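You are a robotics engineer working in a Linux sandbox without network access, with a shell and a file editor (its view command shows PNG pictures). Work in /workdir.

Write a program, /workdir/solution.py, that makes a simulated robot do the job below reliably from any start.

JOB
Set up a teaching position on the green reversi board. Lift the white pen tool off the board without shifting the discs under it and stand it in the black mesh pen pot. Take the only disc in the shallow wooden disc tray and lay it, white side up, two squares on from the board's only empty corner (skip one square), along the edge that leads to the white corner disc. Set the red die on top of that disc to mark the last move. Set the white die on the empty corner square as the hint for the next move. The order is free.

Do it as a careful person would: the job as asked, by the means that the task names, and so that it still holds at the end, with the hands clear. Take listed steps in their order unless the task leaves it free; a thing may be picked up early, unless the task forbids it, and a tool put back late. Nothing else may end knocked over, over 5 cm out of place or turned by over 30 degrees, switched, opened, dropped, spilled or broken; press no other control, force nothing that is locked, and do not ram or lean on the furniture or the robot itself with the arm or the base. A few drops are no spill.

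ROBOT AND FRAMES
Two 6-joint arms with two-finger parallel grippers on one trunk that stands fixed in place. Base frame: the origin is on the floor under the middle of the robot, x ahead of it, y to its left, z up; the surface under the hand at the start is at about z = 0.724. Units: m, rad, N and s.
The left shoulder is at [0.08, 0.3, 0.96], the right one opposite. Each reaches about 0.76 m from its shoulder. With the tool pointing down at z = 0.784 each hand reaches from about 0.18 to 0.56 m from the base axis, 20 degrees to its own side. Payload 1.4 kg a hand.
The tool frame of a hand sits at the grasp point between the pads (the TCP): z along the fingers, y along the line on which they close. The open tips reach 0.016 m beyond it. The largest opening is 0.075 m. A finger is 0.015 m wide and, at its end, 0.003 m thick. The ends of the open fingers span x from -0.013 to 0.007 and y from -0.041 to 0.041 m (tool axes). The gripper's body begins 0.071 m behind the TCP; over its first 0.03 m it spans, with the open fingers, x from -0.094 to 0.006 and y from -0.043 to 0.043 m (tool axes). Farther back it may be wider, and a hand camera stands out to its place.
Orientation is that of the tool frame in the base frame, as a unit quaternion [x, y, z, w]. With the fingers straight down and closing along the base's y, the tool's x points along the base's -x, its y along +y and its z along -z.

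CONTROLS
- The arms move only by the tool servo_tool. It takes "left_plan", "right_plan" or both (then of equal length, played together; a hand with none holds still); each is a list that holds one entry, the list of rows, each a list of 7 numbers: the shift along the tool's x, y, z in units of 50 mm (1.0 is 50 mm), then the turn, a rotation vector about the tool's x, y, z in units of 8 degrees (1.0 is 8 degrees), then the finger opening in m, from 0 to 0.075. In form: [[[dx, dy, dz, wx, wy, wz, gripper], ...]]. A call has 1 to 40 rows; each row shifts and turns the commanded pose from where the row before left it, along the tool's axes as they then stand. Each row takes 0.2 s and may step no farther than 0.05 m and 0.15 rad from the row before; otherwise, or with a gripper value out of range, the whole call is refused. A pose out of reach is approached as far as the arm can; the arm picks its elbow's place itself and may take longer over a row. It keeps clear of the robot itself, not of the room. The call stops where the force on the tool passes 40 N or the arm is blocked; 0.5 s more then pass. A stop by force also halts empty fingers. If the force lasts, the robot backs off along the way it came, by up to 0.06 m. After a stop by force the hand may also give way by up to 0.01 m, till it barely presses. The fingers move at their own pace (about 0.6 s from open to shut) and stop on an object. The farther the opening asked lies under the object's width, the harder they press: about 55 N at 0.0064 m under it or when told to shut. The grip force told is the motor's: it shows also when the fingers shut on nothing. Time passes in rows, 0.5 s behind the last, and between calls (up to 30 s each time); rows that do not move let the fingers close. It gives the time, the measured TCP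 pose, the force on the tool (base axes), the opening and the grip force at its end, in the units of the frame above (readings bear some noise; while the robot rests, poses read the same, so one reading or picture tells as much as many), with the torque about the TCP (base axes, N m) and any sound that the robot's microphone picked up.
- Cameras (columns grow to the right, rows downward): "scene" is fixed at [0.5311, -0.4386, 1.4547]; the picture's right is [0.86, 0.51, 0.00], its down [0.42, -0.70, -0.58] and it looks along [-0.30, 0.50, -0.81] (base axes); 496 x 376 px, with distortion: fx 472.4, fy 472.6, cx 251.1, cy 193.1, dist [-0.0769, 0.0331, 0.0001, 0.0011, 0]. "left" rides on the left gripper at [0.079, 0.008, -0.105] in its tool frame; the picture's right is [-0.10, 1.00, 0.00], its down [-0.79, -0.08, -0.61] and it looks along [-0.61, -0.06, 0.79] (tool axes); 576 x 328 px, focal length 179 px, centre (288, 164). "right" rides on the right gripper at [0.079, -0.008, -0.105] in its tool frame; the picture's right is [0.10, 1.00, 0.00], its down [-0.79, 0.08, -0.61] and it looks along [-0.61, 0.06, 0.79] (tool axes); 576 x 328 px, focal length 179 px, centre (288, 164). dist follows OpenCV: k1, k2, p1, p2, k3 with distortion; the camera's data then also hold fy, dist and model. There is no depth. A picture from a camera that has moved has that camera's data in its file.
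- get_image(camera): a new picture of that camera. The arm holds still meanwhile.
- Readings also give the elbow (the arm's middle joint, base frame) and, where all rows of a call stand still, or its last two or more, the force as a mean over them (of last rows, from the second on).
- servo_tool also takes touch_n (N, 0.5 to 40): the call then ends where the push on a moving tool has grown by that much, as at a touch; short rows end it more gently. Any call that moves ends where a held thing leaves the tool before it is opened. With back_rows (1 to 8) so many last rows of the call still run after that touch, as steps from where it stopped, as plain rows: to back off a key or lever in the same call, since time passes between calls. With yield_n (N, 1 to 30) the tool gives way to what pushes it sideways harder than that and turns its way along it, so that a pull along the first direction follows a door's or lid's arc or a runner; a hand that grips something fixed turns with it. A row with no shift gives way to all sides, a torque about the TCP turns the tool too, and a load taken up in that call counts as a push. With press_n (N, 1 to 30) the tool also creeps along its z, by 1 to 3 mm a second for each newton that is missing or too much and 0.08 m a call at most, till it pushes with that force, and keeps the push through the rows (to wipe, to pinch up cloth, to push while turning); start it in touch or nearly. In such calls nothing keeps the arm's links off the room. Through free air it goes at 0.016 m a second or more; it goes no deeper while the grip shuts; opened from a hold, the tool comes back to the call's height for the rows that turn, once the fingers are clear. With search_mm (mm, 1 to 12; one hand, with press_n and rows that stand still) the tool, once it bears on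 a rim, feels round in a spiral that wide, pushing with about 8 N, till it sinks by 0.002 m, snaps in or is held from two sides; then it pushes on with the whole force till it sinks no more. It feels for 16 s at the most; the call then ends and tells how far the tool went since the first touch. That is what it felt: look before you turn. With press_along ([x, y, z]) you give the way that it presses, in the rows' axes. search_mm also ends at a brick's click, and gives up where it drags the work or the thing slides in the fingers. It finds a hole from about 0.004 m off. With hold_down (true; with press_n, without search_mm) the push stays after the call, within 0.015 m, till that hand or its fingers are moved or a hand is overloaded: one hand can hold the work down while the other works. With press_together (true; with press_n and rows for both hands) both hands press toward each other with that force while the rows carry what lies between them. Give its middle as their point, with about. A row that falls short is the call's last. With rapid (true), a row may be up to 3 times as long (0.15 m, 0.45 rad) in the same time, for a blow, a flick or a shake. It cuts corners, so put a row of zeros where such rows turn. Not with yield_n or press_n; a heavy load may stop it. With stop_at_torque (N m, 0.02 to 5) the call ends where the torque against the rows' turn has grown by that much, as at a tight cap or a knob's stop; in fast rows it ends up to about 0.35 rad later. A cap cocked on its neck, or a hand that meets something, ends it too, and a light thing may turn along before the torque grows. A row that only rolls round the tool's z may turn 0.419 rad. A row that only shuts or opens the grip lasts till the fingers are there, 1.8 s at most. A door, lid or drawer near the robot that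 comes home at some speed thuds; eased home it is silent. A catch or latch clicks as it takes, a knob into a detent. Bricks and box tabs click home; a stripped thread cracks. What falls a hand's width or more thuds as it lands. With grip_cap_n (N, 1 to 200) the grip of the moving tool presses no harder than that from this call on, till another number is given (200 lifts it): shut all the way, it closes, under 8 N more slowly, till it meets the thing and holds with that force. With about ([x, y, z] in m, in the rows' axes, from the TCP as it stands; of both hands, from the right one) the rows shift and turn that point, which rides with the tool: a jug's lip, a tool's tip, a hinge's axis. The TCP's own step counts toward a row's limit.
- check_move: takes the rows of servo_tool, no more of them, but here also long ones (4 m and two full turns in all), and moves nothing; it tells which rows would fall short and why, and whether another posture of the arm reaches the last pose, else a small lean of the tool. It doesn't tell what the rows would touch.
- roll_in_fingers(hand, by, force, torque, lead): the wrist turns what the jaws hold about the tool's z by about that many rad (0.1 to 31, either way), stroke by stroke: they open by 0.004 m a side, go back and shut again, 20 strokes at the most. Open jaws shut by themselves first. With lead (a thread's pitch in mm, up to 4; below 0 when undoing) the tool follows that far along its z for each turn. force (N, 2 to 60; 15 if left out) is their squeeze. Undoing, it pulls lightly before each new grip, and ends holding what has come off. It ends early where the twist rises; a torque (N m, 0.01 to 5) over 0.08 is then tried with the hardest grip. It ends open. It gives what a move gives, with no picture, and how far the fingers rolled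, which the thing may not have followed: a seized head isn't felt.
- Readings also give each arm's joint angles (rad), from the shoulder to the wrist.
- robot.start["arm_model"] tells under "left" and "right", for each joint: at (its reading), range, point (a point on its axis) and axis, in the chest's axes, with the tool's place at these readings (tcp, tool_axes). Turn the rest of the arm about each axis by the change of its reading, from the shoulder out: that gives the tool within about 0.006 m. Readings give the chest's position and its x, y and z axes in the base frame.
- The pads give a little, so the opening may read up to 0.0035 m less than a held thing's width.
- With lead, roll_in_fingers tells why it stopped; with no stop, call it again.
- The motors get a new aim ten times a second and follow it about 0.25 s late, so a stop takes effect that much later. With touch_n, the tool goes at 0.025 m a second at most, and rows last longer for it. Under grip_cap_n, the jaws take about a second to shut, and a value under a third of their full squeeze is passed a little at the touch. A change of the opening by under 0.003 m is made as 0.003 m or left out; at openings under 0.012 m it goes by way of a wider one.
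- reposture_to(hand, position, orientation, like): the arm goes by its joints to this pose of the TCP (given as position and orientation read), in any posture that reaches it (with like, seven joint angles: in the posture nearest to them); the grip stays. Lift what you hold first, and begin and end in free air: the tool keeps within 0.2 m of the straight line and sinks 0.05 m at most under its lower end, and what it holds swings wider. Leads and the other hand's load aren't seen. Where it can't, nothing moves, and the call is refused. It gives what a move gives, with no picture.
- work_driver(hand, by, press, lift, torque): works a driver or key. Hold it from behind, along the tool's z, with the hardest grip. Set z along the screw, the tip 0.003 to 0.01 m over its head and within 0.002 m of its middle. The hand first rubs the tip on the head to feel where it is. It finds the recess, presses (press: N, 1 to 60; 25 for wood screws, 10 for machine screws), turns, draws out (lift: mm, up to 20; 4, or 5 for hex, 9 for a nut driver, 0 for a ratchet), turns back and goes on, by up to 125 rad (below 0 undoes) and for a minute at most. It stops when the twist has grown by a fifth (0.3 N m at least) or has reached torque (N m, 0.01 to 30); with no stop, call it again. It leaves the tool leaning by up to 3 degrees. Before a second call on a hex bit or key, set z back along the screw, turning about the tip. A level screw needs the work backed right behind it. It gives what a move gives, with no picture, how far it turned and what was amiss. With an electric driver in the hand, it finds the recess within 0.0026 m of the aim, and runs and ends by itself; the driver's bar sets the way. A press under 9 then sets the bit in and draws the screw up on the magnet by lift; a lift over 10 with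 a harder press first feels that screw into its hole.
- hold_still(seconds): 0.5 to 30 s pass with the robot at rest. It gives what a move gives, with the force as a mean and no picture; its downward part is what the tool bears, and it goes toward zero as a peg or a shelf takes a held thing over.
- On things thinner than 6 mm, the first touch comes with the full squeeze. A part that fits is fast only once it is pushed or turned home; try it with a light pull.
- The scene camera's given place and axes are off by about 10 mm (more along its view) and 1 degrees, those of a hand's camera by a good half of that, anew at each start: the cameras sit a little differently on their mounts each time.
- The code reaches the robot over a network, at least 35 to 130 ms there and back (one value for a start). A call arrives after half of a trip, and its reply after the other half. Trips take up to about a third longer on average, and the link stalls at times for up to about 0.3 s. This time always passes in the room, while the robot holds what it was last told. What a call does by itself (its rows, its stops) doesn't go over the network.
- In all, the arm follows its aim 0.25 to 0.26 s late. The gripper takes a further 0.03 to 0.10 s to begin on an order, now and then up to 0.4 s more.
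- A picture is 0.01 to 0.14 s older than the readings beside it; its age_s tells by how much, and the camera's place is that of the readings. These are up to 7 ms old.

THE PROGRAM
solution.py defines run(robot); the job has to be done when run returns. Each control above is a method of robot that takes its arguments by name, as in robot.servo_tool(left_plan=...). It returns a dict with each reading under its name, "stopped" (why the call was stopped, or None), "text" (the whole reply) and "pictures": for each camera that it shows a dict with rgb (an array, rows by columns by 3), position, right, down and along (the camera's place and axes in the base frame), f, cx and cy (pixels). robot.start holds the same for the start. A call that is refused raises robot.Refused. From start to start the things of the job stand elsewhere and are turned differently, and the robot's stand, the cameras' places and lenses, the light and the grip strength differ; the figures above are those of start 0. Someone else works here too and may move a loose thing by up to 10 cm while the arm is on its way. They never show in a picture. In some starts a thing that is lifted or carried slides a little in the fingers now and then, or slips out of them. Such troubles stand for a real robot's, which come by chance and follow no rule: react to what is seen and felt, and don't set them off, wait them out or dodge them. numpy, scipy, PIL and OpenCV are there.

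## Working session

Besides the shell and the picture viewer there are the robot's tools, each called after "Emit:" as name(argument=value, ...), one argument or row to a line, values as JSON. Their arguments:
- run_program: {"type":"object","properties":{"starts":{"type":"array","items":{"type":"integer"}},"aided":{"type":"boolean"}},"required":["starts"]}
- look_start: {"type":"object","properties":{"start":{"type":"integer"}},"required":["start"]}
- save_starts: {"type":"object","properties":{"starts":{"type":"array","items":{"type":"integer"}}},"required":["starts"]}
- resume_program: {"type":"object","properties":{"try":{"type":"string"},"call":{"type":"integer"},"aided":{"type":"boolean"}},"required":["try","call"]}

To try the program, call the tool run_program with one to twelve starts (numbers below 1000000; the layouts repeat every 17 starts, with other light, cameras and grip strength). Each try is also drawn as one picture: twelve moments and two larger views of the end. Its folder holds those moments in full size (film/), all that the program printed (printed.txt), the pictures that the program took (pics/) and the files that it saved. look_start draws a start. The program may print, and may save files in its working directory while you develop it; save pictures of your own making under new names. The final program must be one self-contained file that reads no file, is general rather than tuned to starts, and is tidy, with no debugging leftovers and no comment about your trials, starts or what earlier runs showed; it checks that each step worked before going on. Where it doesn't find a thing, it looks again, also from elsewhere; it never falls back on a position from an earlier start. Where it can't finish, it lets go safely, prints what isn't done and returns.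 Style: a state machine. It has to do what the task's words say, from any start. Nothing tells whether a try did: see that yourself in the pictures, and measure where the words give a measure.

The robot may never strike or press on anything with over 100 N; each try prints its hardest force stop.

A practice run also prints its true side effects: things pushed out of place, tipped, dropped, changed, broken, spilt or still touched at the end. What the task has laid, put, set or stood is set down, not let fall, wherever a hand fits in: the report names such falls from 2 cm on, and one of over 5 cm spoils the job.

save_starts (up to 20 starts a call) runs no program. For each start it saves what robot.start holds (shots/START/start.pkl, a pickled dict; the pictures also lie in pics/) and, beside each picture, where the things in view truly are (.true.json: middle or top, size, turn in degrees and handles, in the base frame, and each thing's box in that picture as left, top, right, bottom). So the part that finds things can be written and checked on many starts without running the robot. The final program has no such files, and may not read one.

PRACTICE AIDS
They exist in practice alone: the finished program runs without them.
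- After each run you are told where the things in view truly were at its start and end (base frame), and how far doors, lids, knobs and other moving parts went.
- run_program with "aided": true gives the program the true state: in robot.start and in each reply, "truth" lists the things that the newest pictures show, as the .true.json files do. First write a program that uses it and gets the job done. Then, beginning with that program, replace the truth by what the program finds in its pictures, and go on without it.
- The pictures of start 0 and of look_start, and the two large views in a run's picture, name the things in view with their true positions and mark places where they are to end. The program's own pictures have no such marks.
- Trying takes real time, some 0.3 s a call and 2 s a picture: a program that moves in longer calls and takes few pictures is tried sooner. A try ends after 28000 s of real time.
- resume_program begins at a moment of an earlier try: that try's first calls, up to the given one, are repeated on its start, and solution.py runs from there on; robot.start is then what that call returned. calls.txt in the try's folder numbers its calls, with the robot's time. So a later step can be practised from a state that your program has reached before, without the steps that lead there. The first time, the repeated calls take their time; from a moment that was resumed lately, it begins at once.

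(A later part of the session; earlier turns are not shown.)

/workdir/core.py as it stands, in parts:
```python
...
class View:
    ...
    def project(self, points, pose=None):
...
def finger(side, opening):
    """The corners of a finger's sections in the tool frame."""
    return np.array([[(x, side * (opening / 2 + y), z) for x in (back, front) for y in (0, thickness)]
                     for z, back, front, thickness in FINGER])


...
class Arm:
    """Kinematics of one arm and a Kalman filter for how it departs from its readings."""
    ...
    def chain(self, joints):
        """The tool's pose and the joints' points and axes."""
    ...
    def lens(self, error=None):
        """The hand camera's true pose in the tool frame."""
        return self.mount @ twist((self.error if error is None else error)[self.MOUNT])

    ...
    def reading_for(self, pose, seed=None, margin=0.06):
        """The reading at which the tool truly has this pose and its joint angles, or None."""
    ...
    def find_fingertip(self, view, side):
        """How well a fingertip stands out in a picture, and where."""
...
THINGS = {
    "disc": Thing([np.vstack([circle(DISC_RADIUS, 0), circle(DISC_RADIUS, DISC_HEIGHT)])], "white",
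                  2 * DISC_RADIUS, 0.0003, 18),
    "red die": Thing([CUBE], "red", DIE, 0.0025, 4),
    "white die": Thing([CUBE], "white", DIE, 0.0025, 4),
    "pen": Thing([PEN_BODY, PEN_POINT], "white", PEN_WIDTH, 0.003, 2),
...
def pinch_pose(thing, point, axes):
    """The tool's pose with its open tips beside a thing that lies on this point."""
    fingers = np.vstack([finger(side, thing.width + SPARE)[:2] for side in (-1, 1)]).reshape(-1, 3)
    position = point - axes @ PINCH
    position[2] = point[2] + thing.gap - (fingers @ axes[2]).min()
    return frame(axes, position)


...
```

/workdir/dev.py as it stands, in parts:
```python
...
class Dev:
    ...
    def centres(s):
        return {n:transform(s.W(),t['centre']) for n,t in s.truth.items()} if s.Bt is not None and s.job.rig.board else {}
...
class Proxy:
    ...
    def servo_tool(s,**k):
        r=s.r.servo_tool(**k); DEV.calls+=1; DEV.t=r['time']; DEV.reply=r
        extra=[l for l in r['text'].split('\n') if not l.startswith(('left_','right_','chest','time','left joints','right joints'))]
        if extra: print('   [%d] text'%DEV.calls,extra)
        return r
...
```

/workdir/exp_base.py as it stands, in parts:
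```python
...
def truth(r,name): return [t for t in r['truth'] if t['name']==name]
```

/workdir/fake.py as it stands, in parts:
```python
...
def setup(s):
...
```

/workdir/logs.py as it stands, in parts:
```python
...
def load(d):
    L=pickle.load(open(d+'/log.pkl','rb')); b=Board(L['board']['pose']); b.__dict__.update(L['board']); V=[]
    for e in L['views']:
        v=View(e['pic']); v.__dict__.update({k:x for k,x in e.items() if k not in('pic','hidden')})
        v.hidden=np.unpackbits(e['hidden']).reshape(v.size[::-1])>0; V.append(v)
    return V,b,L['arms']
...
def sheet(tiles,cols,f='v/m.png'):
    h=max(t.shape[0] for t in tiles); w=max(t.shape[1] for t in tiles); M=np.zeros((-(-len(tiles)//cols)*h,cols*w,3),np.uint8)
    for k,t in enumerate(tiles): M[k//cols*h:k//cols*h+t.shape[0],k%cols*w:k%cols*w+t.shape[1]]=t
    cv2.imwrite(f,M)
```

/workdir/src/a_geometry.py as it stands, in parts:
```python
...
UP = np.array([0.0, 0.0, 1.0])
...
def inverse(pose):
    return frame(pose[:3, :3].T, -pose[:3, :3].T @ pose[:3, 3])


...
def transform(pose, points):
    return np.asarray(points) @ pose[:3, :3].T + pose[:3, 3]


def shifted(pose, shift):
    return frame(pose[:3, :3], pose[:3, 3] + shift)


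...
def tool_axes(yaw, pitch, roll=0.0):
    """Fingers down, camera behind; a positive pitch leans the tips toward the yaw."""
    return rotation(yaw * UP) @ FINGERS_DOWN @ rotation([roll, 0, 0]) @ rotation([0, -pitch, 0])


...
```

```bash
cd /workdir && grep -v "text" runs/009_start14/trace.txt | sed -n '76,260p' | cut -c1-150
```

```text
   [72] t144 left 1 rows to [373.  159.1 748.7] err [ 1.  -0.6  0.9] F [-0.5  0.9  1.6] open 50.2
   [73] t145 left 1 rows to [372.8 158.9 748.6] err [1.3 0.1 0.8] F [3.3 0.8 3.2] open 49.8
   [74] t146 left 1 rows to [372.5 158.4 748.6] err [1.2 0.  0.8] F [1.8 1.  3.3] open 49.8
   [75] look left fit False true in tool [ 1.2 -0.4 14.5] tilt 0
   [77] t151 left 6 rows to [366.9 158.7 784.3] err [-3.7  1.6 -2.8] F [ 0.9 -0.4 -1.8] open 33.3
== place disc cpu 8
   [78] t156 left 20 rows to [432.8 -22.2 779.5] err [-10.1   9.7 -27.8] F [ 6.8 -4.6 -3.9] open 33.3
   [79] look left fit False true in tool [-33.1  21.1 -21. ] tilt 4 held [ 2.   0.  15.3]
   [80] t158 left 3 rows to [456.4 -47.8 826.7] err [ 16.5 -13.9  40.1] F [-9.2  7.9  0.8] open 33.3
   [81] look left fit True s30 true in tool [ 2.3 -0.7 17. ] tilt 6 held [ 2.   0.  15.3]
   [82] t160 left 6 rows to [441.3 -35.4 767.2] err [ 0.  -0.8 -8.3] F [-2.5  3.   1.4] open 33.3
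   [83] t162 left 2 rows to [439.  -33.9 777.7] err [-1.4  0.6  7.7] F [-11.   11.2   1.2] open 33.3
   [84] t163 left 2 rows to [444.7 -38.6 769.1] err [ 3.9 -4.3  1.5] F [ 6.9 -5.3  3.3] open 33.3
   [85] t164 left 2 rows to [441.7 -37.2 774.1] err [ 2.7 -1.5  6.6] F [-11.8   8.2   1. ] open 33.3
   [86] t166 left 1 rows to [439.1 -34.3 768.1] err [-1.5  0.3  0.2] F [ 7.4 -6.7  6.2] open 33.3
   [87] look left fit True s5 true in tool [ 1.4 -0.2 15.9] tilt 1 held [ 2.   0.  15.3]
   [89] t169 left 5 rows to [433.  -24.1 778.9] err [ -7.   10.8 -28.1] F [ 4.8 -3.7 -0.2] open 46.2
== survey disc cpu 9
   [90] t175 left 24 rows to [265.8 382.6 993.9] err [ 2.7 -3.5  8.6] F [-1.  -1.5 -2.3] open 46.2
   [91] look scene fit True
   [92] t178 left 9 rows to [418.9 267.5 954.3] err [-0.5  1.3 -1.1] F [-3.5  1.8 -0.7] open 46.2
   [93] look left fit True s5
   [94] t181 left 9 rows to [336.9  65.6 954.5] err [-0.1 -1.6 -0.7] F [-4.2  3.6 -1.3] open 46.2
   [95] look left fit True s6
== approach red die cpu 9
   [96] t185 left 14 rows to [475.1 209.8 789.1] err [-0.4  0.8  1.9] F [-1.6  0.7 -0.4] open 46.2
   [98] look left fit False true in tool [29.2 -4.7 48.7] tilt 0
== pick red die cpu 10
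   [99] t189 left 3 rows to [474.8 211.1 765.5] err [-1.8 -0.1 -1.5] F [ 0.2 -1.   1.9] open 31.4
   [100] look left fit False true in tool [13.  -3.4 30.5] tilt 0
   [101] t190 left 1 rows to [475.2 211.4 755.7] err [-1.2  0.1  0. ] F [ 0.4 -1.4  1.7] open 31.4
   [102] t191 left 1 rows to [477.1 211.1 750. ] err [ 0.8 -0.2  0.2] F [-0.7  0.2  1.6] open 31.4
   [103] t192 left 1 rows to [475.6 213.1 746.1] err [-0.8  1.4 -0.8] F [-1.3 -0.3  1.8] open 31.4
   [104] t194 left 1 rows to [476.8 212.4 746.3] err [ 0.4 -0.  -0.4] F [ 0.  -0.1  0.4] open 31.4
   [105] look left fit False true in tool [ 3.2 -0.9 14.1] tilt 0
   [107] t198 left 6 rows to [476.  211.6 785.5] err [-0.5  0.4 -1.1] F [ 0.8 -1.4 -2.9] open 15.2
== place red die cpu 10
   [108] t201 left 12 rows to [431.3 -28.9 816.2] err [-1.8  0.8  0. ] F [-2.3  2.3  0.2] open 15.2
   [109] look left fit True s6 true in tool [-0.3 -1.  14.4] tilt 1 held [ 2.5  0.  14.1]
   [110] t203 left 3 rows to [433.3 -32.7 795.2] err [ 1.  -1.2  0.1] F [-2.2  1.8  2.2] open 15.2
   [111] look left fit True s5 true in tool [ 0.1 -0.5 14.4] tilt 1 held [ 2.5  0.  14.1]
   [112] t205 left 2 rows to [433.6 -32.9 787.8] err [ 1.8 -1.5  3.5] F [-1.   0.9  1.4] open 15.2
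   [113] t206 left 1 rows to [431.3 -30.7 777.4] err [-0.7  0.6 -1.8] F [ 0.  -0.4  2. ] open 15.2
   [114] t207 left 1 rows to [430.8 -30.9 775.8] err [-1.   0.5  0.1] F [-0.7  0.5  1.3] open 15.2
   [115] look left fit False true in tool [ 0.2 -1.8 14.3] tilt 1 held [ 2.5  0.  14.1]
   [117] t210 left 4 rows to [431.1 -31.5 813.5] err [ 0.3  1.  -2. ] F [ 0.2  0.8 -2.9] open 28.4
== survey red die cpu 10
   [118] t215 left 18 rows to [263.5 385.8 985.8] err [0.4 0.3 0.6] F [-3.9 -1.1 -1.6] open 28.4
   [119] look scene fit True
   [120] t218 left 9 rows to [417.3 266.  955.8] err [-2.1 -0.2  0.3] F [-3.4  1.1 -0.8] open 28.4
   [121] look left fit True s2
   [122] t221 left 9 rows to [337.9  67.  955. ] err [ 1.2 -0.3 -0.4] F [-4.5  2.8 -1.9] open 28.4
   [123] look left fit True s5
== approach white die cpu 10
   [124] t225 left 12 rows to [527.  180.  787.9] err [-0.2 -0.2  2.8] F [-4.1  1.   1.6] open 28.4
   [126] look left fit False true in tool [23.6  1.  49.8] tilt 0
== pick white die cpu 11
   [127] t228 left 3 rows to [528.7 181.6 764.5] err [ 1.1 -0.7 -0.4] F [ 0.4 -0.1  1. ] open 32.3
   [128] look left fit False true in tool [12.3  1.2 29.4] tilt 0
   [129] t229 left 2 rows to [526.7 182.7 753.2] err [-0.9  0.1 -0.6] F [ 1.6 -0.9  3. ] open 32.3
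   [130] t230 left 1 rows to [526. 183. 746.] err [-1.8  0.1 -1.6] F [-1.1  0.6  1.8] open 32.3
   [131] t232 left 1 rows to [527.4 182.9 744.9] err [-0.3  0.1  0.1] F [-1.6 -0.1  2. ] open 32.3
   [132] look left fit False true in tool [ 0.7 -0.2 13.2] tilt 0
   [134] t236 left 6 rows to [526.5 183.7 782.4] err [-1.1  0.8 -1.7] F [ 0.3 -0.1 -2.9] open 15.5
== place white die cpu 12
   [135] t241 left 16 rows to [362.5 -29.5 812. ] err [ 1.6 -1.   3.4] F [-1.3  2.4 -0.2] open 15.5
   [136] look left fit True s5 true in tool [ 0.5 -0.1 12.7] tilt 0 held [ 1.7  0.  12.5]
   [137] t242 left 3 rows to [359.5 -31.5 787.3] err [ 0.6 -0.8 -0. ] F [0.  0.2 2.3] open 15.5
   [138] look left fit True s6 true in tool [ 0.7 -0.3 13.1] tilt 0 held [ 1.7  0.  12.5]
   [139] t244 left 2 rows to [358.2 -31.9 777.9] err [-0.3 -1.2  1.1] F [ 1.7 -1.   1.3] open 15.5
   [140] t245 left 1 rows to [357.8 -30.4 771.6] err [-0.7  0.3 -0.1] F [0.  0.2 1.5] open 15.5
   [141] t246 left 1 rows to [357.4 -30.2 768.5] err [-1.   0.4  0.5] F [-2.9  1.9  1.4] open 15.5
   [142] look left fit False true in tool [ 0.3 -0.3 12.9] tilt 0 held [ 1.7  0.  12.5]
   [144] t250 left 5 rows to [358.7 -31.2 805.4] err [ 0.9  0.2 -2.9] F [ 0.8 -1.  -2.7] open 28.4
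== survey white die cpu 12
   [145] t254 left 19 rows to [263.6 383.1 985.1] err [ 1.1 -1.4 -0.7] F [-2.5  0.  -1.7] open 28.4
   [146] look scene fit True
   [147] t257 left 9 rows to [418.3 267.2 956.7] err [-1.1  1.   1.2] F [-3.4  0.9 -0.9] open 28.4
   [148] look left fit True s2
   [149] t260 left 9 rows to [336.4  66.8 955.3] err [-0.3 -0.5  0.1] F [-3.9  2.9 -1.3] open 28.4
   [150] look left fit True s5
== approach pen cpu 12
   [151] t264 left 13 rows to [264.9 384.  985.7] err [ 1.6 -0.7  0.5] F [-2.4 -1.1 -1.4] open 28.4
   [152] t268 right 16 rows to [ 400.  -220.4  813.3] err [-1.7 -2.3 -2.1] F [-3.7 -1.4  1.7] open 74.9
   [154] look right fit True s7 true in tool [-11.3  -2.3  52.8] tilt 0
== pick pen cpu 12
   [155] t273 right 2 rows to [ 399.7 -218.5  796. ] err [ 1.6 -0.9  1.1] F [ 0.4 -0.1  1.3] open 27.7
   [156] look right fit True s2 true in tool [-11.2  -3.3  36.1] tilt 0
   [157] t275 right 2 rows to [ 399.2 -217.1  782.5] err [ 1.4  0.8 -1.3] F [ 0.5 -0.5  1.8] open 27.7
   [158] t276 right 1 rows to [ 397.4 -217.5  778.1] err [-0.4  0.3  0.3] F [ 0.1 -0.6  1.6] open 27.7
   [159] t277 right 1 rows to [ 397.7 -217.6  774.8] err [-0.1  0.2  0. ] F [-0.7  0.4  1.8] open 27.7
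   [160] look right fit True s13 true in tool [-11.1  -5.6  14.8] tilt 0
   [162] t281 right 6 rows to [ 397.4 -216.7  814.8] err [-0.1 -0.2  0.6] F [ 0.7  1.  -3. ] open 11.9
== hand_over pen cpu 13
   [163] t287 right 21 rows to [343.8  47.6 853.4] err [ 1.3 -0.7 -2.4] F [-2.3 -1.3  1.3] open 11.9
   [164] t288 right 1 rows to [341.2  50.8 855.8] err [1.3 0.8 1. ] F [ 1.   0.5 -0.3] open 11.9
   [165] look right fit False true in tool [-10.2  -3.1  11.6] tilt 69 held [-10.8  -0.   14. ]
   [167] t293 left 13 rows to [336.2 112.2 971.4] err [-2.2  1.2 -1.9] F [-3.2  1.9 -1.4] open 42.6
   [168] look scene fit True true in tool [-11.  -1.  11.] tilt 69 held [-10.8  -0.   14. ]
   [169] look left fit True s4 true in tool [-11.  -1.  11.] tilt 69 held [-10.8  -0.   14. ]
   [170] t295 left 3 rows to [338.1  98.4 952.7] err [ 1.5 -1.3  2. ] F [-0.3  0.6  1.9] open 42.6
   [171] look left fit True s4 true in tool [-11.2  -1.2  11. ] tilt 69 held [-10.8  -0.   14. ]
   [172] t297 left 3 rows to [336.8  92.5 931.2] err [-0.2 -0.4 -0.2] F [-0.1  0.5  2.1] open 42.6
   [173] t298 left 1 rows to [336.2  89.6 921.1] err [-0.6  0.2 -0.9] F [ 0.4 -0.1  2.6] open 42.6
   [174] t299 left 1 rows to [337.   87.7 917.2] err [ 0.3  0.1 -0.2] F [1.  0.7 0.9] open 42.6
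   [175] look left fit True s4 true in tool [-10.7  -1.1  11.1] tilt 69 held [-10.8  -0.   14. ]
   [176] look right fit False true in tool [-10.   -2.5  11.6] tilt 69 held [-10.8  -0.   14. ]
   [179] t305 right 5 rows to [341.1  -4.4 875.7] err [2.9 0.6 4.4] F [ 2.5  2.5 -2.3] open 41.9
   [180] t312 right 26 rows to [ 260.3 -385.5  983.4] err [-2.4 -0.1 -1.9] F [-3.5  1.8 -1.6] open 41.9
== insert pen cpu 14
   [181] t315 left 11 rows to [425.4 313.9 979.1] err [-0.7  0.5 -2.2] F [-3.7 -0.9 -2.3] open 10.6
   [182] look scene fit True true in tool [19.  -2.2 55.3] tilt 89 held [20.1  0.1 54.9]
   [183] look left fit True s0 true in tool [19.2 -2.5 55.4] tilt 89 held [20.1  0.1 54.9]
   [184] t317 left 2 rows to [427.9 315.2 964.3] err [-0.6 -0.7  2.6] F [-1.5 -1.1  1.5] open 10.6
   [185] look left fit False true in tool [19.2 -2.  55.4] tilt 89 held [20.1  0.1 54.9]
   [186] t319 left 4 rows to [431.8 315.4 932. ] err [-1.5 -0.3 -0. ] F [0.1 0.5 2. ] open 10.6
   [187] t321 left 5 rows to [440.9 316.1 892.5] err [ 1.3  0.1 -0.1] F [0.4 0.2 1.5] open 10.6
   [188] t323 left 3 rows to [442.4 316.2 864.2] err [-1.7  0.5 -0.7] F [-0.5  0.2  2. ] open 10.6
   [189] t324 left 2 rows to [448.2 315.3 853.2] err [ 2.1 -0.3  2. ] F [ 1.  -0.3  1.9] open 10.6
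   [190] look scene fit True true in tool [19.1 -2.8 54.3] tilt 89 held [20.1  0.1 54.9]
   [191] look left fit False true in tool [19.2 -2.6 54.3] tilt 89 held [20.1  0.1 54.9]
   [193] t328 left 6 rows to [446.7 314.2 922.2] err [ 0.9 -0.6 -0.3] F [ 1.1  0.3 -1.6] open 41.6
== survey pen cpu 15
   [194] t331 left 11 rows to [262.5 383.5 987.7] err [-0.6 -0.6  2.4] F [-1.2 -1.7 -2.3] open 41.6
   [195] look scene fit True
   [196] t334 left 9 rows to [419.9 267.6 952.4] err [ 0.3  1.3 -3.2] F [-4.9  1.1 -0.5] open 41.6
   [197] look left fit True s2
   [198] t337 left 9 rows to [335.9  67.8 954.6] err [-0.7  0.5 -0.4] F [-2.   2.9 -1.3] open 41.6
   [199] look left fit True s1
   [200] t341 left 13 rows to [264.3 384.5 986.1] err [1.  0.4 0.9] F [-1.3 -0.7 -1.1] open 41.6
The position is set up.
```

```bash
cd /workdir && grep -E "\[(77|78|80|82|83|84|85|86|88|89|90|108|110)\] text" runs/009_start14/trace.txt | cut -c1-600; sed -n '76,92p' runs/009_start14/calls.txt | cut -c1-250; for s in 1 3 7 10; do echo start $s; grep -E "err \[" runs/009_start$s/trace.txt | awk -F'err \\[' '{split($2,a,"]"); n=split(a[1],b," "); m=0; for(i=1;i<=n;i++){x=b[i]<0?-b[i]:b[i]; if(x>m)m=x}; if(m>5.5)print}' | cut -c1-140; done
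```

```text
76 148.4 s servo_tool
77 150.6 s servo_tool
78 155.8 s servo_tool
79 155.8 s get_image
80 157.8 s servo_tool
81 157.8 s get_image
82 160.1 s servo_tool
83 161.5 s servo_tool
84 163.0 s servo_tool
85 164.4 s servo_tool
86 165.6 s servo_tool
87 165.6 s get_image
88 166.9 s servo_tool
89 168.9 s servo_tool
90 174.8 s servo_tool
91 174.8 s get_image
92 177.7 s servo_tool
start 1
   [87] t151 left 3 rows to [474.7 -52.  796.9] err [ 2.1 -1.2  6. ] F [ 0.2 -1.   1.7] open 15.3
   [95] t159 left 6 rows to [469.2 -49.8 803.7] err [-1.9  2.1 -7.8] F [ 0.1  0.7 -2.2] open 28.3
start 3
   [50] t106 left 21 rows to [507.7 -41.4 785.8] err [ -4.3   4.  -19.1] F [10.1 -7.1 -1.3] open 33.1
   [52] t108 left 2 rows to [516.6 -51.3 813.6] err [ 6.5 -4.9 30.4] F [-12.4   8.4  -0.8] open 33.1
   [54] t110 left 4 rows to [502.9 -41.9 742.8] err [ -8.6   5.3 -29.7] F [ 6.4 -4.4 -2.2] open 33.1
   [55] t112 left 3 rows to [521.4 -54.7 799.7] err [10.6 -7.6 31.2] F [-11.9   6.7  -0.1] open 33.1
   [57] t115 left 2 rows to [511.8 -47.8 771.6] err [ 1.3 -1.2  7. ] F [-11.7   9.    1.4] open 33.1
   [61] t120 left 5 rows to [504.1 -43.2 788.1] err [ -5.7   4.2 -15.7] F [ 8.2 -4.7 -2.5] open 46.4
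   [91] t167 left 5 rows to [500.  -42.2 803.7] err [-4.2  3.2 -8.3] F [-0.1  0.2 -2. ] open 28.1
   [122] t212 left 5 rows to [419.2 -47.6 799.3] err [-3.   2.6 -8.2] F [-0.5  0.4 -1.9] open 28.1
   [159] t273 right 5 rows to [339.4  -4.3 872.2] err [3.6 1.9 5.6] F [ 2.1  2.  -2.4] open 41.8
start 7
   [109] t191 left 3 rows to [354.  -96.6 806.8] err [ 1.6 -2.1  6.4] F [ 0.1 -0.1  1.2] open 15.2
   [154] t260 right 5 rows to [319.2  -0.  889.6] err [2.2 1.3 5.9] F [ 1.9  2.2 -1.5] open 41.8
   [164] t279 left 2 rows to [447.8 222.5 870.3] err [ 4.9 -0.9  7.7] F [0.1 0.2 4.3] open 10.5
start 10
   [161] t266 left 2 rows to [469.  269.6 862.6] err [ 3.5 -0.8  5.6] F [-0.1 -0.5  3.4] open 10.6
```

```bash
cd /workdir && cp solution.py /tmp/stub_solution.py && cat > solution.py <<'E'
import numpy as np
def show(r):
    print(r['time'], r['left_position'], r['left_joint angles'], r['left_wrist_force'], r['left_moment'], r['left_elbow'])
def run(robot):
    print(robot.start['text'][-900:])
    show(robot.start)
    for k in range(5):
        show(robot.hold_still(seconds=0.5))
    for k in range(3):
        show(robot.servo_tool(left_plan=[[[0,0,0,0,0,0,0.0]]]))
E
ls runs/009_start14 | head -20
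```

```text
calls.txt
film
film.png
log.pkl
pics
printed.txt
solution.py
trace.txt
```

Emit:
resume_program(
  try="runs/009_start14",
  call=78,
  aided=true,
)

```text
start 14: the program ran to its end; ended at 164 s after 8 calls; force stops 0; side effects: spare is still touched; picture: runs/010_start14/film.png
truly, at the start (base frame, m): pen tool middle [0.419, -0.211, 0.76], turned -90.0 degrees; pen pot top [0.48, 0.29, 0.728], turned -90.0 degrees; reversi disc middle [0.39, 0.15, 0.733], turned -90.0 degrees; board square a six top [0.457, -0.043, 0.748], turned -90.0 degrees; dice middle [0.5, 0.21, 0.732], turned 30.0 degrees; dice middle [0.552, 0.176, 0.732], turned -7.0 degrees; board square a eight top [0.373, -0.043, 0.748], turned -90.0 degrees; reversi disc middle [0.372, -0.129, 0.751], turned 78.0 degrees; reversi disc middle [0.371, -0.168, 0.751], turned -171.0 degrees; reversi disc middle [0.415, -0.083, 0.751], turned 179.0 degrees; reversi disc middle [0.413, -0.126, 0.751], turned -70.0 degrees; disc tray middle [0.39, 0.15, 0.733], turned -90.0 degrees; pencil middle [0.497, 0.29, 0.801], turned -90.0 degrees; reversi disc middle [0.414, -0.17, 0.751], turned 41.0 degrees; reversi disc middle [0.374, -0.21, 0.751], turned -60.0 degrees; pen pot middle [0.48, 0.29, 0.773], turned -90.0 degrees
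truly, at the end (base frame, m): pen tool middle [0.419, -0.211, 0.76], turned -90.0 degrees; pen pot top [0.48, 0.29, 0.728], turned -90.0 degrees; reversi disc middle [0.447, -0.03, 0.775], turned -141.0 degrees; board square a six top [0.457, -0.043, 0.748], turned -90.0 degrees; dice middle [0.5, 0.21, 0.732], turned 30.0 degrees; dice middle [0.552, 0.176, 0.732], turned -7.0 degrees; board square a eight top [0.373, -0.043, 0.748], turned -90.0 degrees; reversi disc middle [0.415, -0.083, 0.751], turned 179.0 degrees; reversi disc middle [0.502, -0.085, 0.751], turned -80.0 degrees; reversi disc middle [0.457, -0.126, 0.751], turned 142.0 degrees; reversi disc middle [0.413, -0.126, 0.751], turned -70.0 degrees; reversi disc middle [0.545, -0.083, 0.751], turned 169.0 degrees; reversi disc middle [0.5, -0.127, 0.751], turned -6.0 degrees; reversi disc middle [0.372, -0.129, 0.751], turned 78.0 degrees; reversi disc middle [0.542, -0.127, 0.751], turned -154.0 degrees; reversi disc middle [0.461, -0.168, 0.751], turned -144.0 degrees
time: 155.8
left_position: [0.455, -0.0259, 0.7794]
left_orientation: [0.667, 0.74, -0.08, 0.029]
left_wrist_force: [5.8, -4.7, -3.6]
left_mean force: [5.54, -4.09, -1.69]
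left_moment: [0.13, 0.02, -0.01]
left_opening: 0.0333
left_grasp_force: 25.6
left_joint angles: [0.696, 1.396, 0.0, 0.344, 1.351, 1.407, -0.766]
left_elbow: [0.2752, 0.12, 1.0061]
right_position: [0.2792, -0.393, 0.9865]
right_orientation: [0.092, 0.995, 0.0, 0.024]
right_wrist_force: [1.3, -0.6, 0.2]
right_mean force: [1.07, -0.41, 0.21]
right_moment: [0.01, -0.07, -0.03]
right_opening: 0.0749
right_grasp_force: 0.0
right_joint angles: [-0.377, -0.007, 0.0, 1.799, 1.302, 1.557, -0.192]
right_elbow: [0.077, -0.307, 1.2241]
left joints allow a turn about the tool's z of: [1.222, 0.0]
chest position: [-0.0, -0.0001, 0.9599]
chest axes: [[1.0, 0.0, 0.0], [0.0, 1.0, 0.0], [0.0, 0.0, 1.0]]
155.8 [0.455, -0.0259, 0.7794] [0.696, 1.396, 0.0, 0.344, 1.351, 1.407, -0.766] [5.8, -4.7, -3.6] [0.13, 0.02, -0.01] [0.2752, 0.12, 1.0061]
156.8 [0.463, -0.0326, 0.794] [0.696, 1.367, 0.0, 0.344, 1.33, 1.408, -0.766] [5.5, -5.0, -2.4] [0.08, 0.04, 0.04] [0.2742, 0.1209, 1.0143]
157.9 [0.4631, -0.0329, 0.7941] [0.696, 1.367, 0.0, 0.344, 1.328, 1.408, -0.766] [5.7, -4.0, -1.6] [0.07, 0.08, 0.06] [0.2742, 0.1209, 1.0143]
159.0 [0.4618, -0.0319, 0.792] [0.696, 1.367, 0.0, 0.353, 1.328, 1.408, -0.766] [5.5, -4.3, -3.1] [0.07, 0.07, 0.04] [0.2742, 0.1209, 1.0143]
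160.1 [0.4618, -0.0319, 0.792] [0.696, 1.365, 0.0, 0.353, 1.328, 1.408, -0.766] [5.2, -3.9, -2.1] [0.1, 0.04, 0.01] [0.2742, 0.1209, 1.0143]
161.2 [0.4617, -0.0319, 0.7921] [0.696, 1.365, 0.0, 0.353, 1.328, 1.408, -0.766] [4.5, -4.1, -2.1] [0.11, 0.05, -0.01] [0.2742, 0.1209, 1.0143]
161.9 [0.4617, -0.0319, 0.7921] [0.696, 1.365, 0.0, 0.354, 1.328, 1.407, -0.766] [3.9, -4.6, -2.2] [0.08, 0.03, 0.02] [0.2742, 0.1209, 1.0143]
162.7 [0.4617, -0.032, 0.7922] [0.696, 1.365, 0.0, 0.354, 1.328, 1.407, -0.766] [4.8, -4.0, -1.8] [0.08, 0.06, 0.02] [0.2742, 0.1209, 1.0143]
163.5 [0.4617, -0.032, 0.7922] [0.696, 1.365, 0.0, 0.354, 1.328, 1.407, -0.766] [5.6, -3.6, -2.2] [0.05, 0.04, 0.01] [0.2742, 0.1209, 1.0143]
```

```bash
cd /workdir && cp /tmp/stub_solution.py solution.py && cat > an20.py <<'E'
from fake import *
job=setup(13); a=job.left
print(a.limits.round(2).tolist())
q=np.array(a.home); best_=[]
for e in np.arange(-0.2,1,0.02):
    q[2]=e; P=a.chain(q)[1]; best_.append((np.linalg.norm(P[3]-P[1]),e))
print(max(best_))
np.set_printoptions(precision=2)
for x,y in ((0.407,0.007),(0.457,-0.043),(0.507,-0.043),(0.507,-0.093)):
  print(x,y)
  for yaw in (-90,-80,-70,-60):
    out=[]
    for pitch in (14,20,26,32,38,44):
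        g=pinch_pose(THINGS['disc'],np.array([x,y,0.748]),tool_axes(np.radians(yaw),np.radians(pitch)))
        r=[a.reading_for(shifted(g,h*UP)) for h in (0,0.04)]
        out.append('/'.join('%.2f'%k[1][2] if k else '----' for k in r))
    print('  ',yaw,out)
E
python3 an20.py
```

```text
[[-2.58, 3.02], [-1.54, 2.06], [0.03, 3.05], [-1.54, 1.54], [0.03, 3.11], [-2.06, 2.06]]
(np.float64(0.5162711881397112), np.float64(0.23999999999999977))
0.407 0.007
   -90 ['1.44/1.39', '1.55/1.51', '1.65/1.61', '1.74/1.70', '1.82/1.79', '1.89/1.87']
   -80 ['1.46/1.41', '1.59/1.54', '1.71/1.67', '1.81/1.78', '1.91/1.88', '2.00/1.98']
   -70 ['1.47/1.42', '1.62/1.57', '1.75/1.71', '1.87/1.84', '1.98/1.95', '2.08/2.06']
   -60 ['1.48/1.43', '1.64/1.59', '1.78/1.74', '1.91/1.88', '2.03/2.00', '2.14/2.12']
0.457 -0.043
   -90 ['0.80/0.72', '1.01/0.94', '1.16/1.11', '1.29/1.25', '1.40/1.37', '1.50/1.48']
   -80 ['0.83/0.75', '1.06/1.01', '1.24/1.19', '1.39/1.35', '1.52/1.49', '1.63/1.60']
   -70 ['0.86/0.78', '1.11/1.05', '1.30/1.25', '1.46/1.42', '1.60/1.57', '1.72/1.70']
   -60 ['0.87/0.80', '1.13/1.08', '1.34/1.30', '1.51/1.47', '1.65/1.63', '1.78/1.76']
0.507 -0.043
   -90 ['----/----', '----/----', '0.67/0.56', '0.89/0.82', '1.04/1.00', '1.16/1.13']
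   -80 ['----/----', '0.44/----', '0.82/0.75', '1.04/0.99', '1.20/1.16', '1.33/1.31']
   -70 ['----/----', '0.59/0.42', '0.92/0.86', '1.14/1.10', '1.31/1.28', '1.45/1.43']
   -60 ['----/----', '0.66/0.55', '0.99/0.93', '1.21/1.17', '1.39/1.36', '1.53/1.51']
0.507 -0.093
   -90 ['----/----', '----/----', '----/----', '----/----', '0.75/0.68', '0.94/0.90']
   -80 ['----/----', '----/----', '----/----', '0.69/0.61', '0.95/0.91', '1.13/1.11']
   -70 ['----/----', '----/----', '----/----', '0.84/0.78', '1.08/1.04', '1.26/1.24']
   -60 ['----/----', '----/----', '0.54/----', '0.93/0.88', '1.16/1.13', '1.34/1.32']
```

```bash
cd /workdir && cat > an21.py <<'E'
from logs import *
np.set_printoptions(precision=2)
for s in (1,3,7,10,13,14):
    V,b,A=load(f'runs/009_start{s}')
    for h in ('right','left'):
        a=Arm.__new__(Arm); a.__dict__.update(A[h]); a.opening=0.0749
        print(s,h,'final tips',[V[1].project(finger(sd,0.0749)[0].mean(0),a.lens()) for sd in (-1,1)])
        for v in V:
            if v.camera==h and v.tools[h][1]>0.074 and v.state in('calibrate','survey'):
                r=[a.find_fingertip(v,sd) for sd in (-1,1)]
                if max(x[0] for x in r)>0.93: print('   ',v.call,' '.join('%.3f %s'%x for x in r))
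E
python3 an21.py
```

```text
1 right final tips [array([241.88, 137.66]), array([338.41, 145.3 ])]
    15 0.994 [242.25 137.41] 0.972 [338.78 145.55]
    21 0.995 [242.25 137.41] 0.994 [338.66 145.42]
1 left final tips [array([246.51, 148.63]), array([339.45, 140.49])]
    32 0.998 [246.26 148.75] 0.934 [339.95 139.99]
    34 0.716 [240.76 133.  ] 0.997 [339.82 140.74]
    38 0.666 [262.14 133.  ] 0.944 [339.45 140.12]
3 right final tips [array([234.85, 146.49]), array([338.99, 155.87])]
    13 0.993 [234.73 146.24] 0.997 [338.62 155.74]
3 left final tips [array([237.2 , 161.92]), array([336.81, 151.99])]
    16 0.960 [236.7  162.42] 0.775 [337.31 152.36]
    20 0.992 [236.82 161.29] 0.678 [338.81 167.61]
    24 1.001 [236.82 161.79] 0.917 [337.31 152.36]
    26 0.755 [252.82 146.29] 0.997 [337.18 152.36]
    30 0.667 [252.82 146.29] 0.945 [337.18 152.36]
    32 0.982 [236.95 161.67] 0.724 [339.56 157.49]
    34 0.941 [236.7  161.17] 0.963 [337.18 152.36]
7 right final tips [array([243.68, 142.02]), array([339.78, 150.02])]
    13 0.979 [243.68 142.27] 0.978 [340.03 149.9 ]
7 left final tips [array([247.86, 155.53]), array([339.41, 147.7 ])]
    16 0.587 [248.48 171.15] 0.984 [339.66 147.2 ]
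    20 0.952 [247.23 155.9 ] 0.685 [341.66 163.32]
    24 0.976 [247.48 155.03] 0.996 [339.91 148.07]
    26 0.992 [247.48 155.78] 0.852 [339.53 147.32]
    30 0.982 [247.48 155.65] 0.618 [339.28 141.82]
    32 0.784 [263.61 159.03] 0.991 [339.91 148.32]
10 right final tips [array([240.3 , 141.74]), array([331.04, 149.02])]
    12 0.983 [240.05 141.99] 0.972 [330.91 149.15]
    14 0.902 [239.93 142.49] 0.950 [330.79 149.27]
10 left final tips [array([239.7 , 155.83]), array([331.  , 148.14])]
    21 0.980 [239.45 155.83] 0.621 [333.13 163.77]
    25 0.996 [239.45 156.2 ] 0.987 [331.5  148.02]
    29 0.988 [239.45 156.33] 0.706 [331.88 148.64]
    31 0.755 [249.07 158.33] 0.993 [331.5  148.27]
13 right final tips [array([244.46, 145.11]), array([339.21, 153.01])]
    39 0.827 [243.71 144.61] 0.932 [339.71 154.26]
    43 0.993 [244.08 144.99] 0.979 [339.59 153.26]
13 left final tips [array([240.98, 152.86]), array([333.33, 145.38])]
    50 0.964 [240.6  156.98] 0.571 [336.71 161.01]
14 right final tips [array([239.06, 145.13]), array([329.84, 152.44])]
    13 0.965 [238.68 145.38] 0.979 [330.09 152.69]
    15 0.902 [238.56 145.63] 0.978 [330.09 152.69]
    17 0.895 [238.68 144.88] 0.957 [330.09 152.57]
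    19 0.966 [238.68 145.38] 0.903 [330.22 152.82]
    21 0.965 [238.81 145.01] 0.918 [330.22 152.94]
    37 0.964 [238.68 145.38] 0.979 [330.09 152.57]
    39 0.915 [238.56 145.63] 0.978 [330.09 152.69]
    41 0.896 [238.68 144.76] 0.963 [329.84 152.07]
    43 0.965 [238.68 145.26] 0.903 [330.09 152.69]
14 left final tips [array([237.2 , 157.79]), array([339.6 , 149.39])]
    50 0.989 [236.95 157.54] 0.716 [341.1  165.02]
    54 0.890 [236.82 156.66] 0.995 [339.97 149.89]
    58 0.992 [236.82 158.16] 0.640 [340.22 146.02]
    60 0.846 [236.82 158.16] 0.996 [339.85 150.02]
```

```bash
cd /workdir && for s in 1 3 7 10 14; do echo "start $s: $(grep -E '^==' runs/009_start$s/trace.txt | awk '{printf "%s ",$2}')"; done; cat > an22.py <<'E'
from logs import *
for d in sys.argv[1:]:
    V,b,A=load(d); print(d)
    last={}
    for v in V:
        for n,c in v.centres.items():
            r=np.array(v.raw[n]['centre'])
            if n in last and np.linalg.norm(r-last[n])>0.003 and not (n==v.name and v.state in('place','hand_over','insert','survey')) and not(v.state=='survey'): print('   moved',v.call,v.state,v.name,n,(r-last[n])*1e3)
            last[n]=r
    for n in THINGS:
        P=[v for v in V if v.name==n and v.state=='pick']; Q=[v for v in V if v.name==n and v.state in('place','hand_over','insert')]
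        if not P: continue
        f=lambda v:transform(inverse(v.tools[v.arm][0]),v.centres[n])*1e3
        v=P[-1]; T=v.tools[v.arm][0]
        tips=transform(T,np.vstack([finger(s,v.tools[v.arm][1])[:2] for s in(-1,1)]).reshape(-1,3))[:,2].min()-v.truth[n][2,3]
        print('  ',n,v.arm,'tipgap %.1f'%(tips*1e3),f(v),'|',' '.join(str(f(q)) for q in Q if q.camera!='scene')[:150])
E
python3 an22.py runs/009_start{1,3,7,10,14}
```

```text
start 1: calibrate recover calibrate survey approach pick place survey approach pick place survey approach pick place survey approach pick hand_over insert survey 
start 3: calibrate survey approach pick place survey approach pick place survey approach pick place survey approach pick hand_over insert survey 
start 7: calibrate survey approach pick place survey approach pick place survey approach pick place survey approach pick hand_over insert survey 
start 10: calibrate survey approach pick place survey approach pick place survey approach pick place survey approach pick hand_over insert survey 
start 14: calibrate recover calibrate survey approach pick place survey approach pick place survey approach pick place survey approach pick hand_over insert survey 
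runs/009_start1
   disc left tipgap 2.0 [-0.9 -0.5 15.8] | [ 5.7 -0.3 15. ] [ 5.6 -0.2 15. ] [ 5.7 -0.4 15.2]
   red die left tipgap 3.2 [ 0.7  0.6 13. ] | [ 3.2 -0.9 13.6] [ 3.3  0.2 14. ] [ 3.9  0.1 14.1]
   white die left tipgap 2.7 [ 3.4 -0.7 16.6] | [ 1.  -0.3 13.8] [ 0.6 -0.1 14.3] [ 0.4 -0.3 13.7]
   pen right tipgap 2.1 [-11.6  -2.5  13.6] | [-10.2  -4.1  11.2] [-10.2  -5.7  12.4] [-10.1  -5.8  12.3] [-10.1  -5.   12.2] [-10.1  -3.7  11.1] [14.   0.5 58.4] [14.1  0.1 58.2] [14.1  1.6 58.5]
runs/009_start3
   disc left tipgap 2.0 [ 4.5  0.2 14.8] | [-16.1  12.7  -2.8] [ 4.9  0.2 14.1] [ 6.2 -0.2 14.7]
   red die left tipgap 2.5 [ 3.2  1.7 14.3] | [ 1.5  0.1 18.2] [ 1.8 -0.3 17.7] [ 1.7 -0.8 18.4]
   white die left tipgap 4.3 [ 0.5  0.8 14.3] | [ 2.2  0.3 17.8] [ 0.7  0.2 19.1] [ 1.3 -0.8 18.3]
   pen right tipgap 1.4 [-13.2  -4.1  13.1] | [-11.8  -3.7  10.3] [-11.2  -3.7  10.1] [-11.3  -2.8  10.1] [-11.6  -3.   10.3] [-11.9  -3.3  10.4] [15.4 -2.2 56.1] [15.1 -1.3 55.7] [15.4 -2.8 56.3]
runs/009_start7
   disc left tipgap 2.6 [ 3.5  0.2 16. ] | [ 6.4  0.2 14.5] [ 5.9  0.4 14.5] [ 6.3 -0.3 15.2]
   red die left tipgap 2.8 [ 3.9 -0.2 14. ] | [ 2.7  0.4 12.1] [ 3.3 -0.2 11.9] [ 3.   0.5 12. ]
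   white die left tipgap 2.3 [ 0.6 -0.9 12.7] | [ 2.3  0.2 13.5] [ 2.7  0.3 13. ] [ 3.2  0.6 13. ]
   pen right tipgap 3.2 [-10.6  -2.6  14.8] | [-9.6 -2.7 14.1] [-9.6 -3.5 15.1] [-9.8 -3.6 15.2] [-9.6 -3.6 15.1] [-9.7 -3.  14. ] [15.   0.6 58. ] [16.   0.4 58.5] [18.   0.4 60. ]
runs/009_start10
   disc left tipgap 1.8 [-0.2 -0.3 15.4] | [ 1.4 -0.1 15.4] [ 1.2 -0.3 15.6] [ 1.1 -0.2 15.9]
   red die left tipgap 2.2 [ 0.6 -0.1 12. ] | [-0.2 -0.7 11.4] [-0.8 -0.5 11.2] [-0.4  0.2 11.1]
   white die left tipgap 2.0 [ 3.7 -2.4 15.9] | [ 1.   0.1 14.4] [ 1.3  0.7 15.2] [ 0.8 -0.1 15.5]
   pen right tipgap 4.4 [-13.4  -1.8  16.5] | [-11.7  -3.4  14.7] [-11.6  -3.8  14.3] [-11.8  -3.9  14.4] [-11.7  -4.   14.2] [-12.1  -4.   14.9] [17.4 -0.1 58.1] [17.  -0.4 59.1] [16.9 -0.2 57.9]
runs/009_start14
   disc left tipgap 1.2 [ 1.2 -0.4 14.5] | [-33.1  21.1 -21. ] [ 2.3 -0.7 17. ] [ 1.4 -0.2 15.9]
   red die left tipgap 2.1 [ 3.2 -0.9 14.1] | [-0.3 -1.  14.4] [ 0.1 -0.5 14.4] [ 0.2 -1.8 14.3]
   white die left tipgap 2.5 [ 0.7 -0.2 13.2] | [ 0.5 -0.1 12.7] [ 0.7 -0.3 13.1] [ 0.3 -0.3 12.9]
   pen right tipgap 3.2 [-11.1  -5.6  14.8] | [-10.2  -3.1  11.6] [-11.  -1.  11.] [-11.2  -1.2  11. ] [-10.7  -1.1  11.1] [-10.   -2.5  11.6] [19.2 -2.5 55.4] [19.2 -2.  55.4] [19.2 -2.6 54.3]
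```

```bash
cd /workdir && cat > an23.py <<'E'
from logs import *
T=[]
for s in (1,7,14):
    V,b,A=load(f'runs/009_start{s}')
    S=[v for v in V if v.state=='survey'][:5]
    for v in (S[0],S[2],S[3]):
        img=np.uint8(v.rgb[...,::-1]).copy(); cv2.putText(img,'%d: %d'%(s,v.call),(3,14),0,0.5,(0,255,255),1); T.append(img)
sheet(T,3)
E
python3 an23.py
```

```text
(no output)
```

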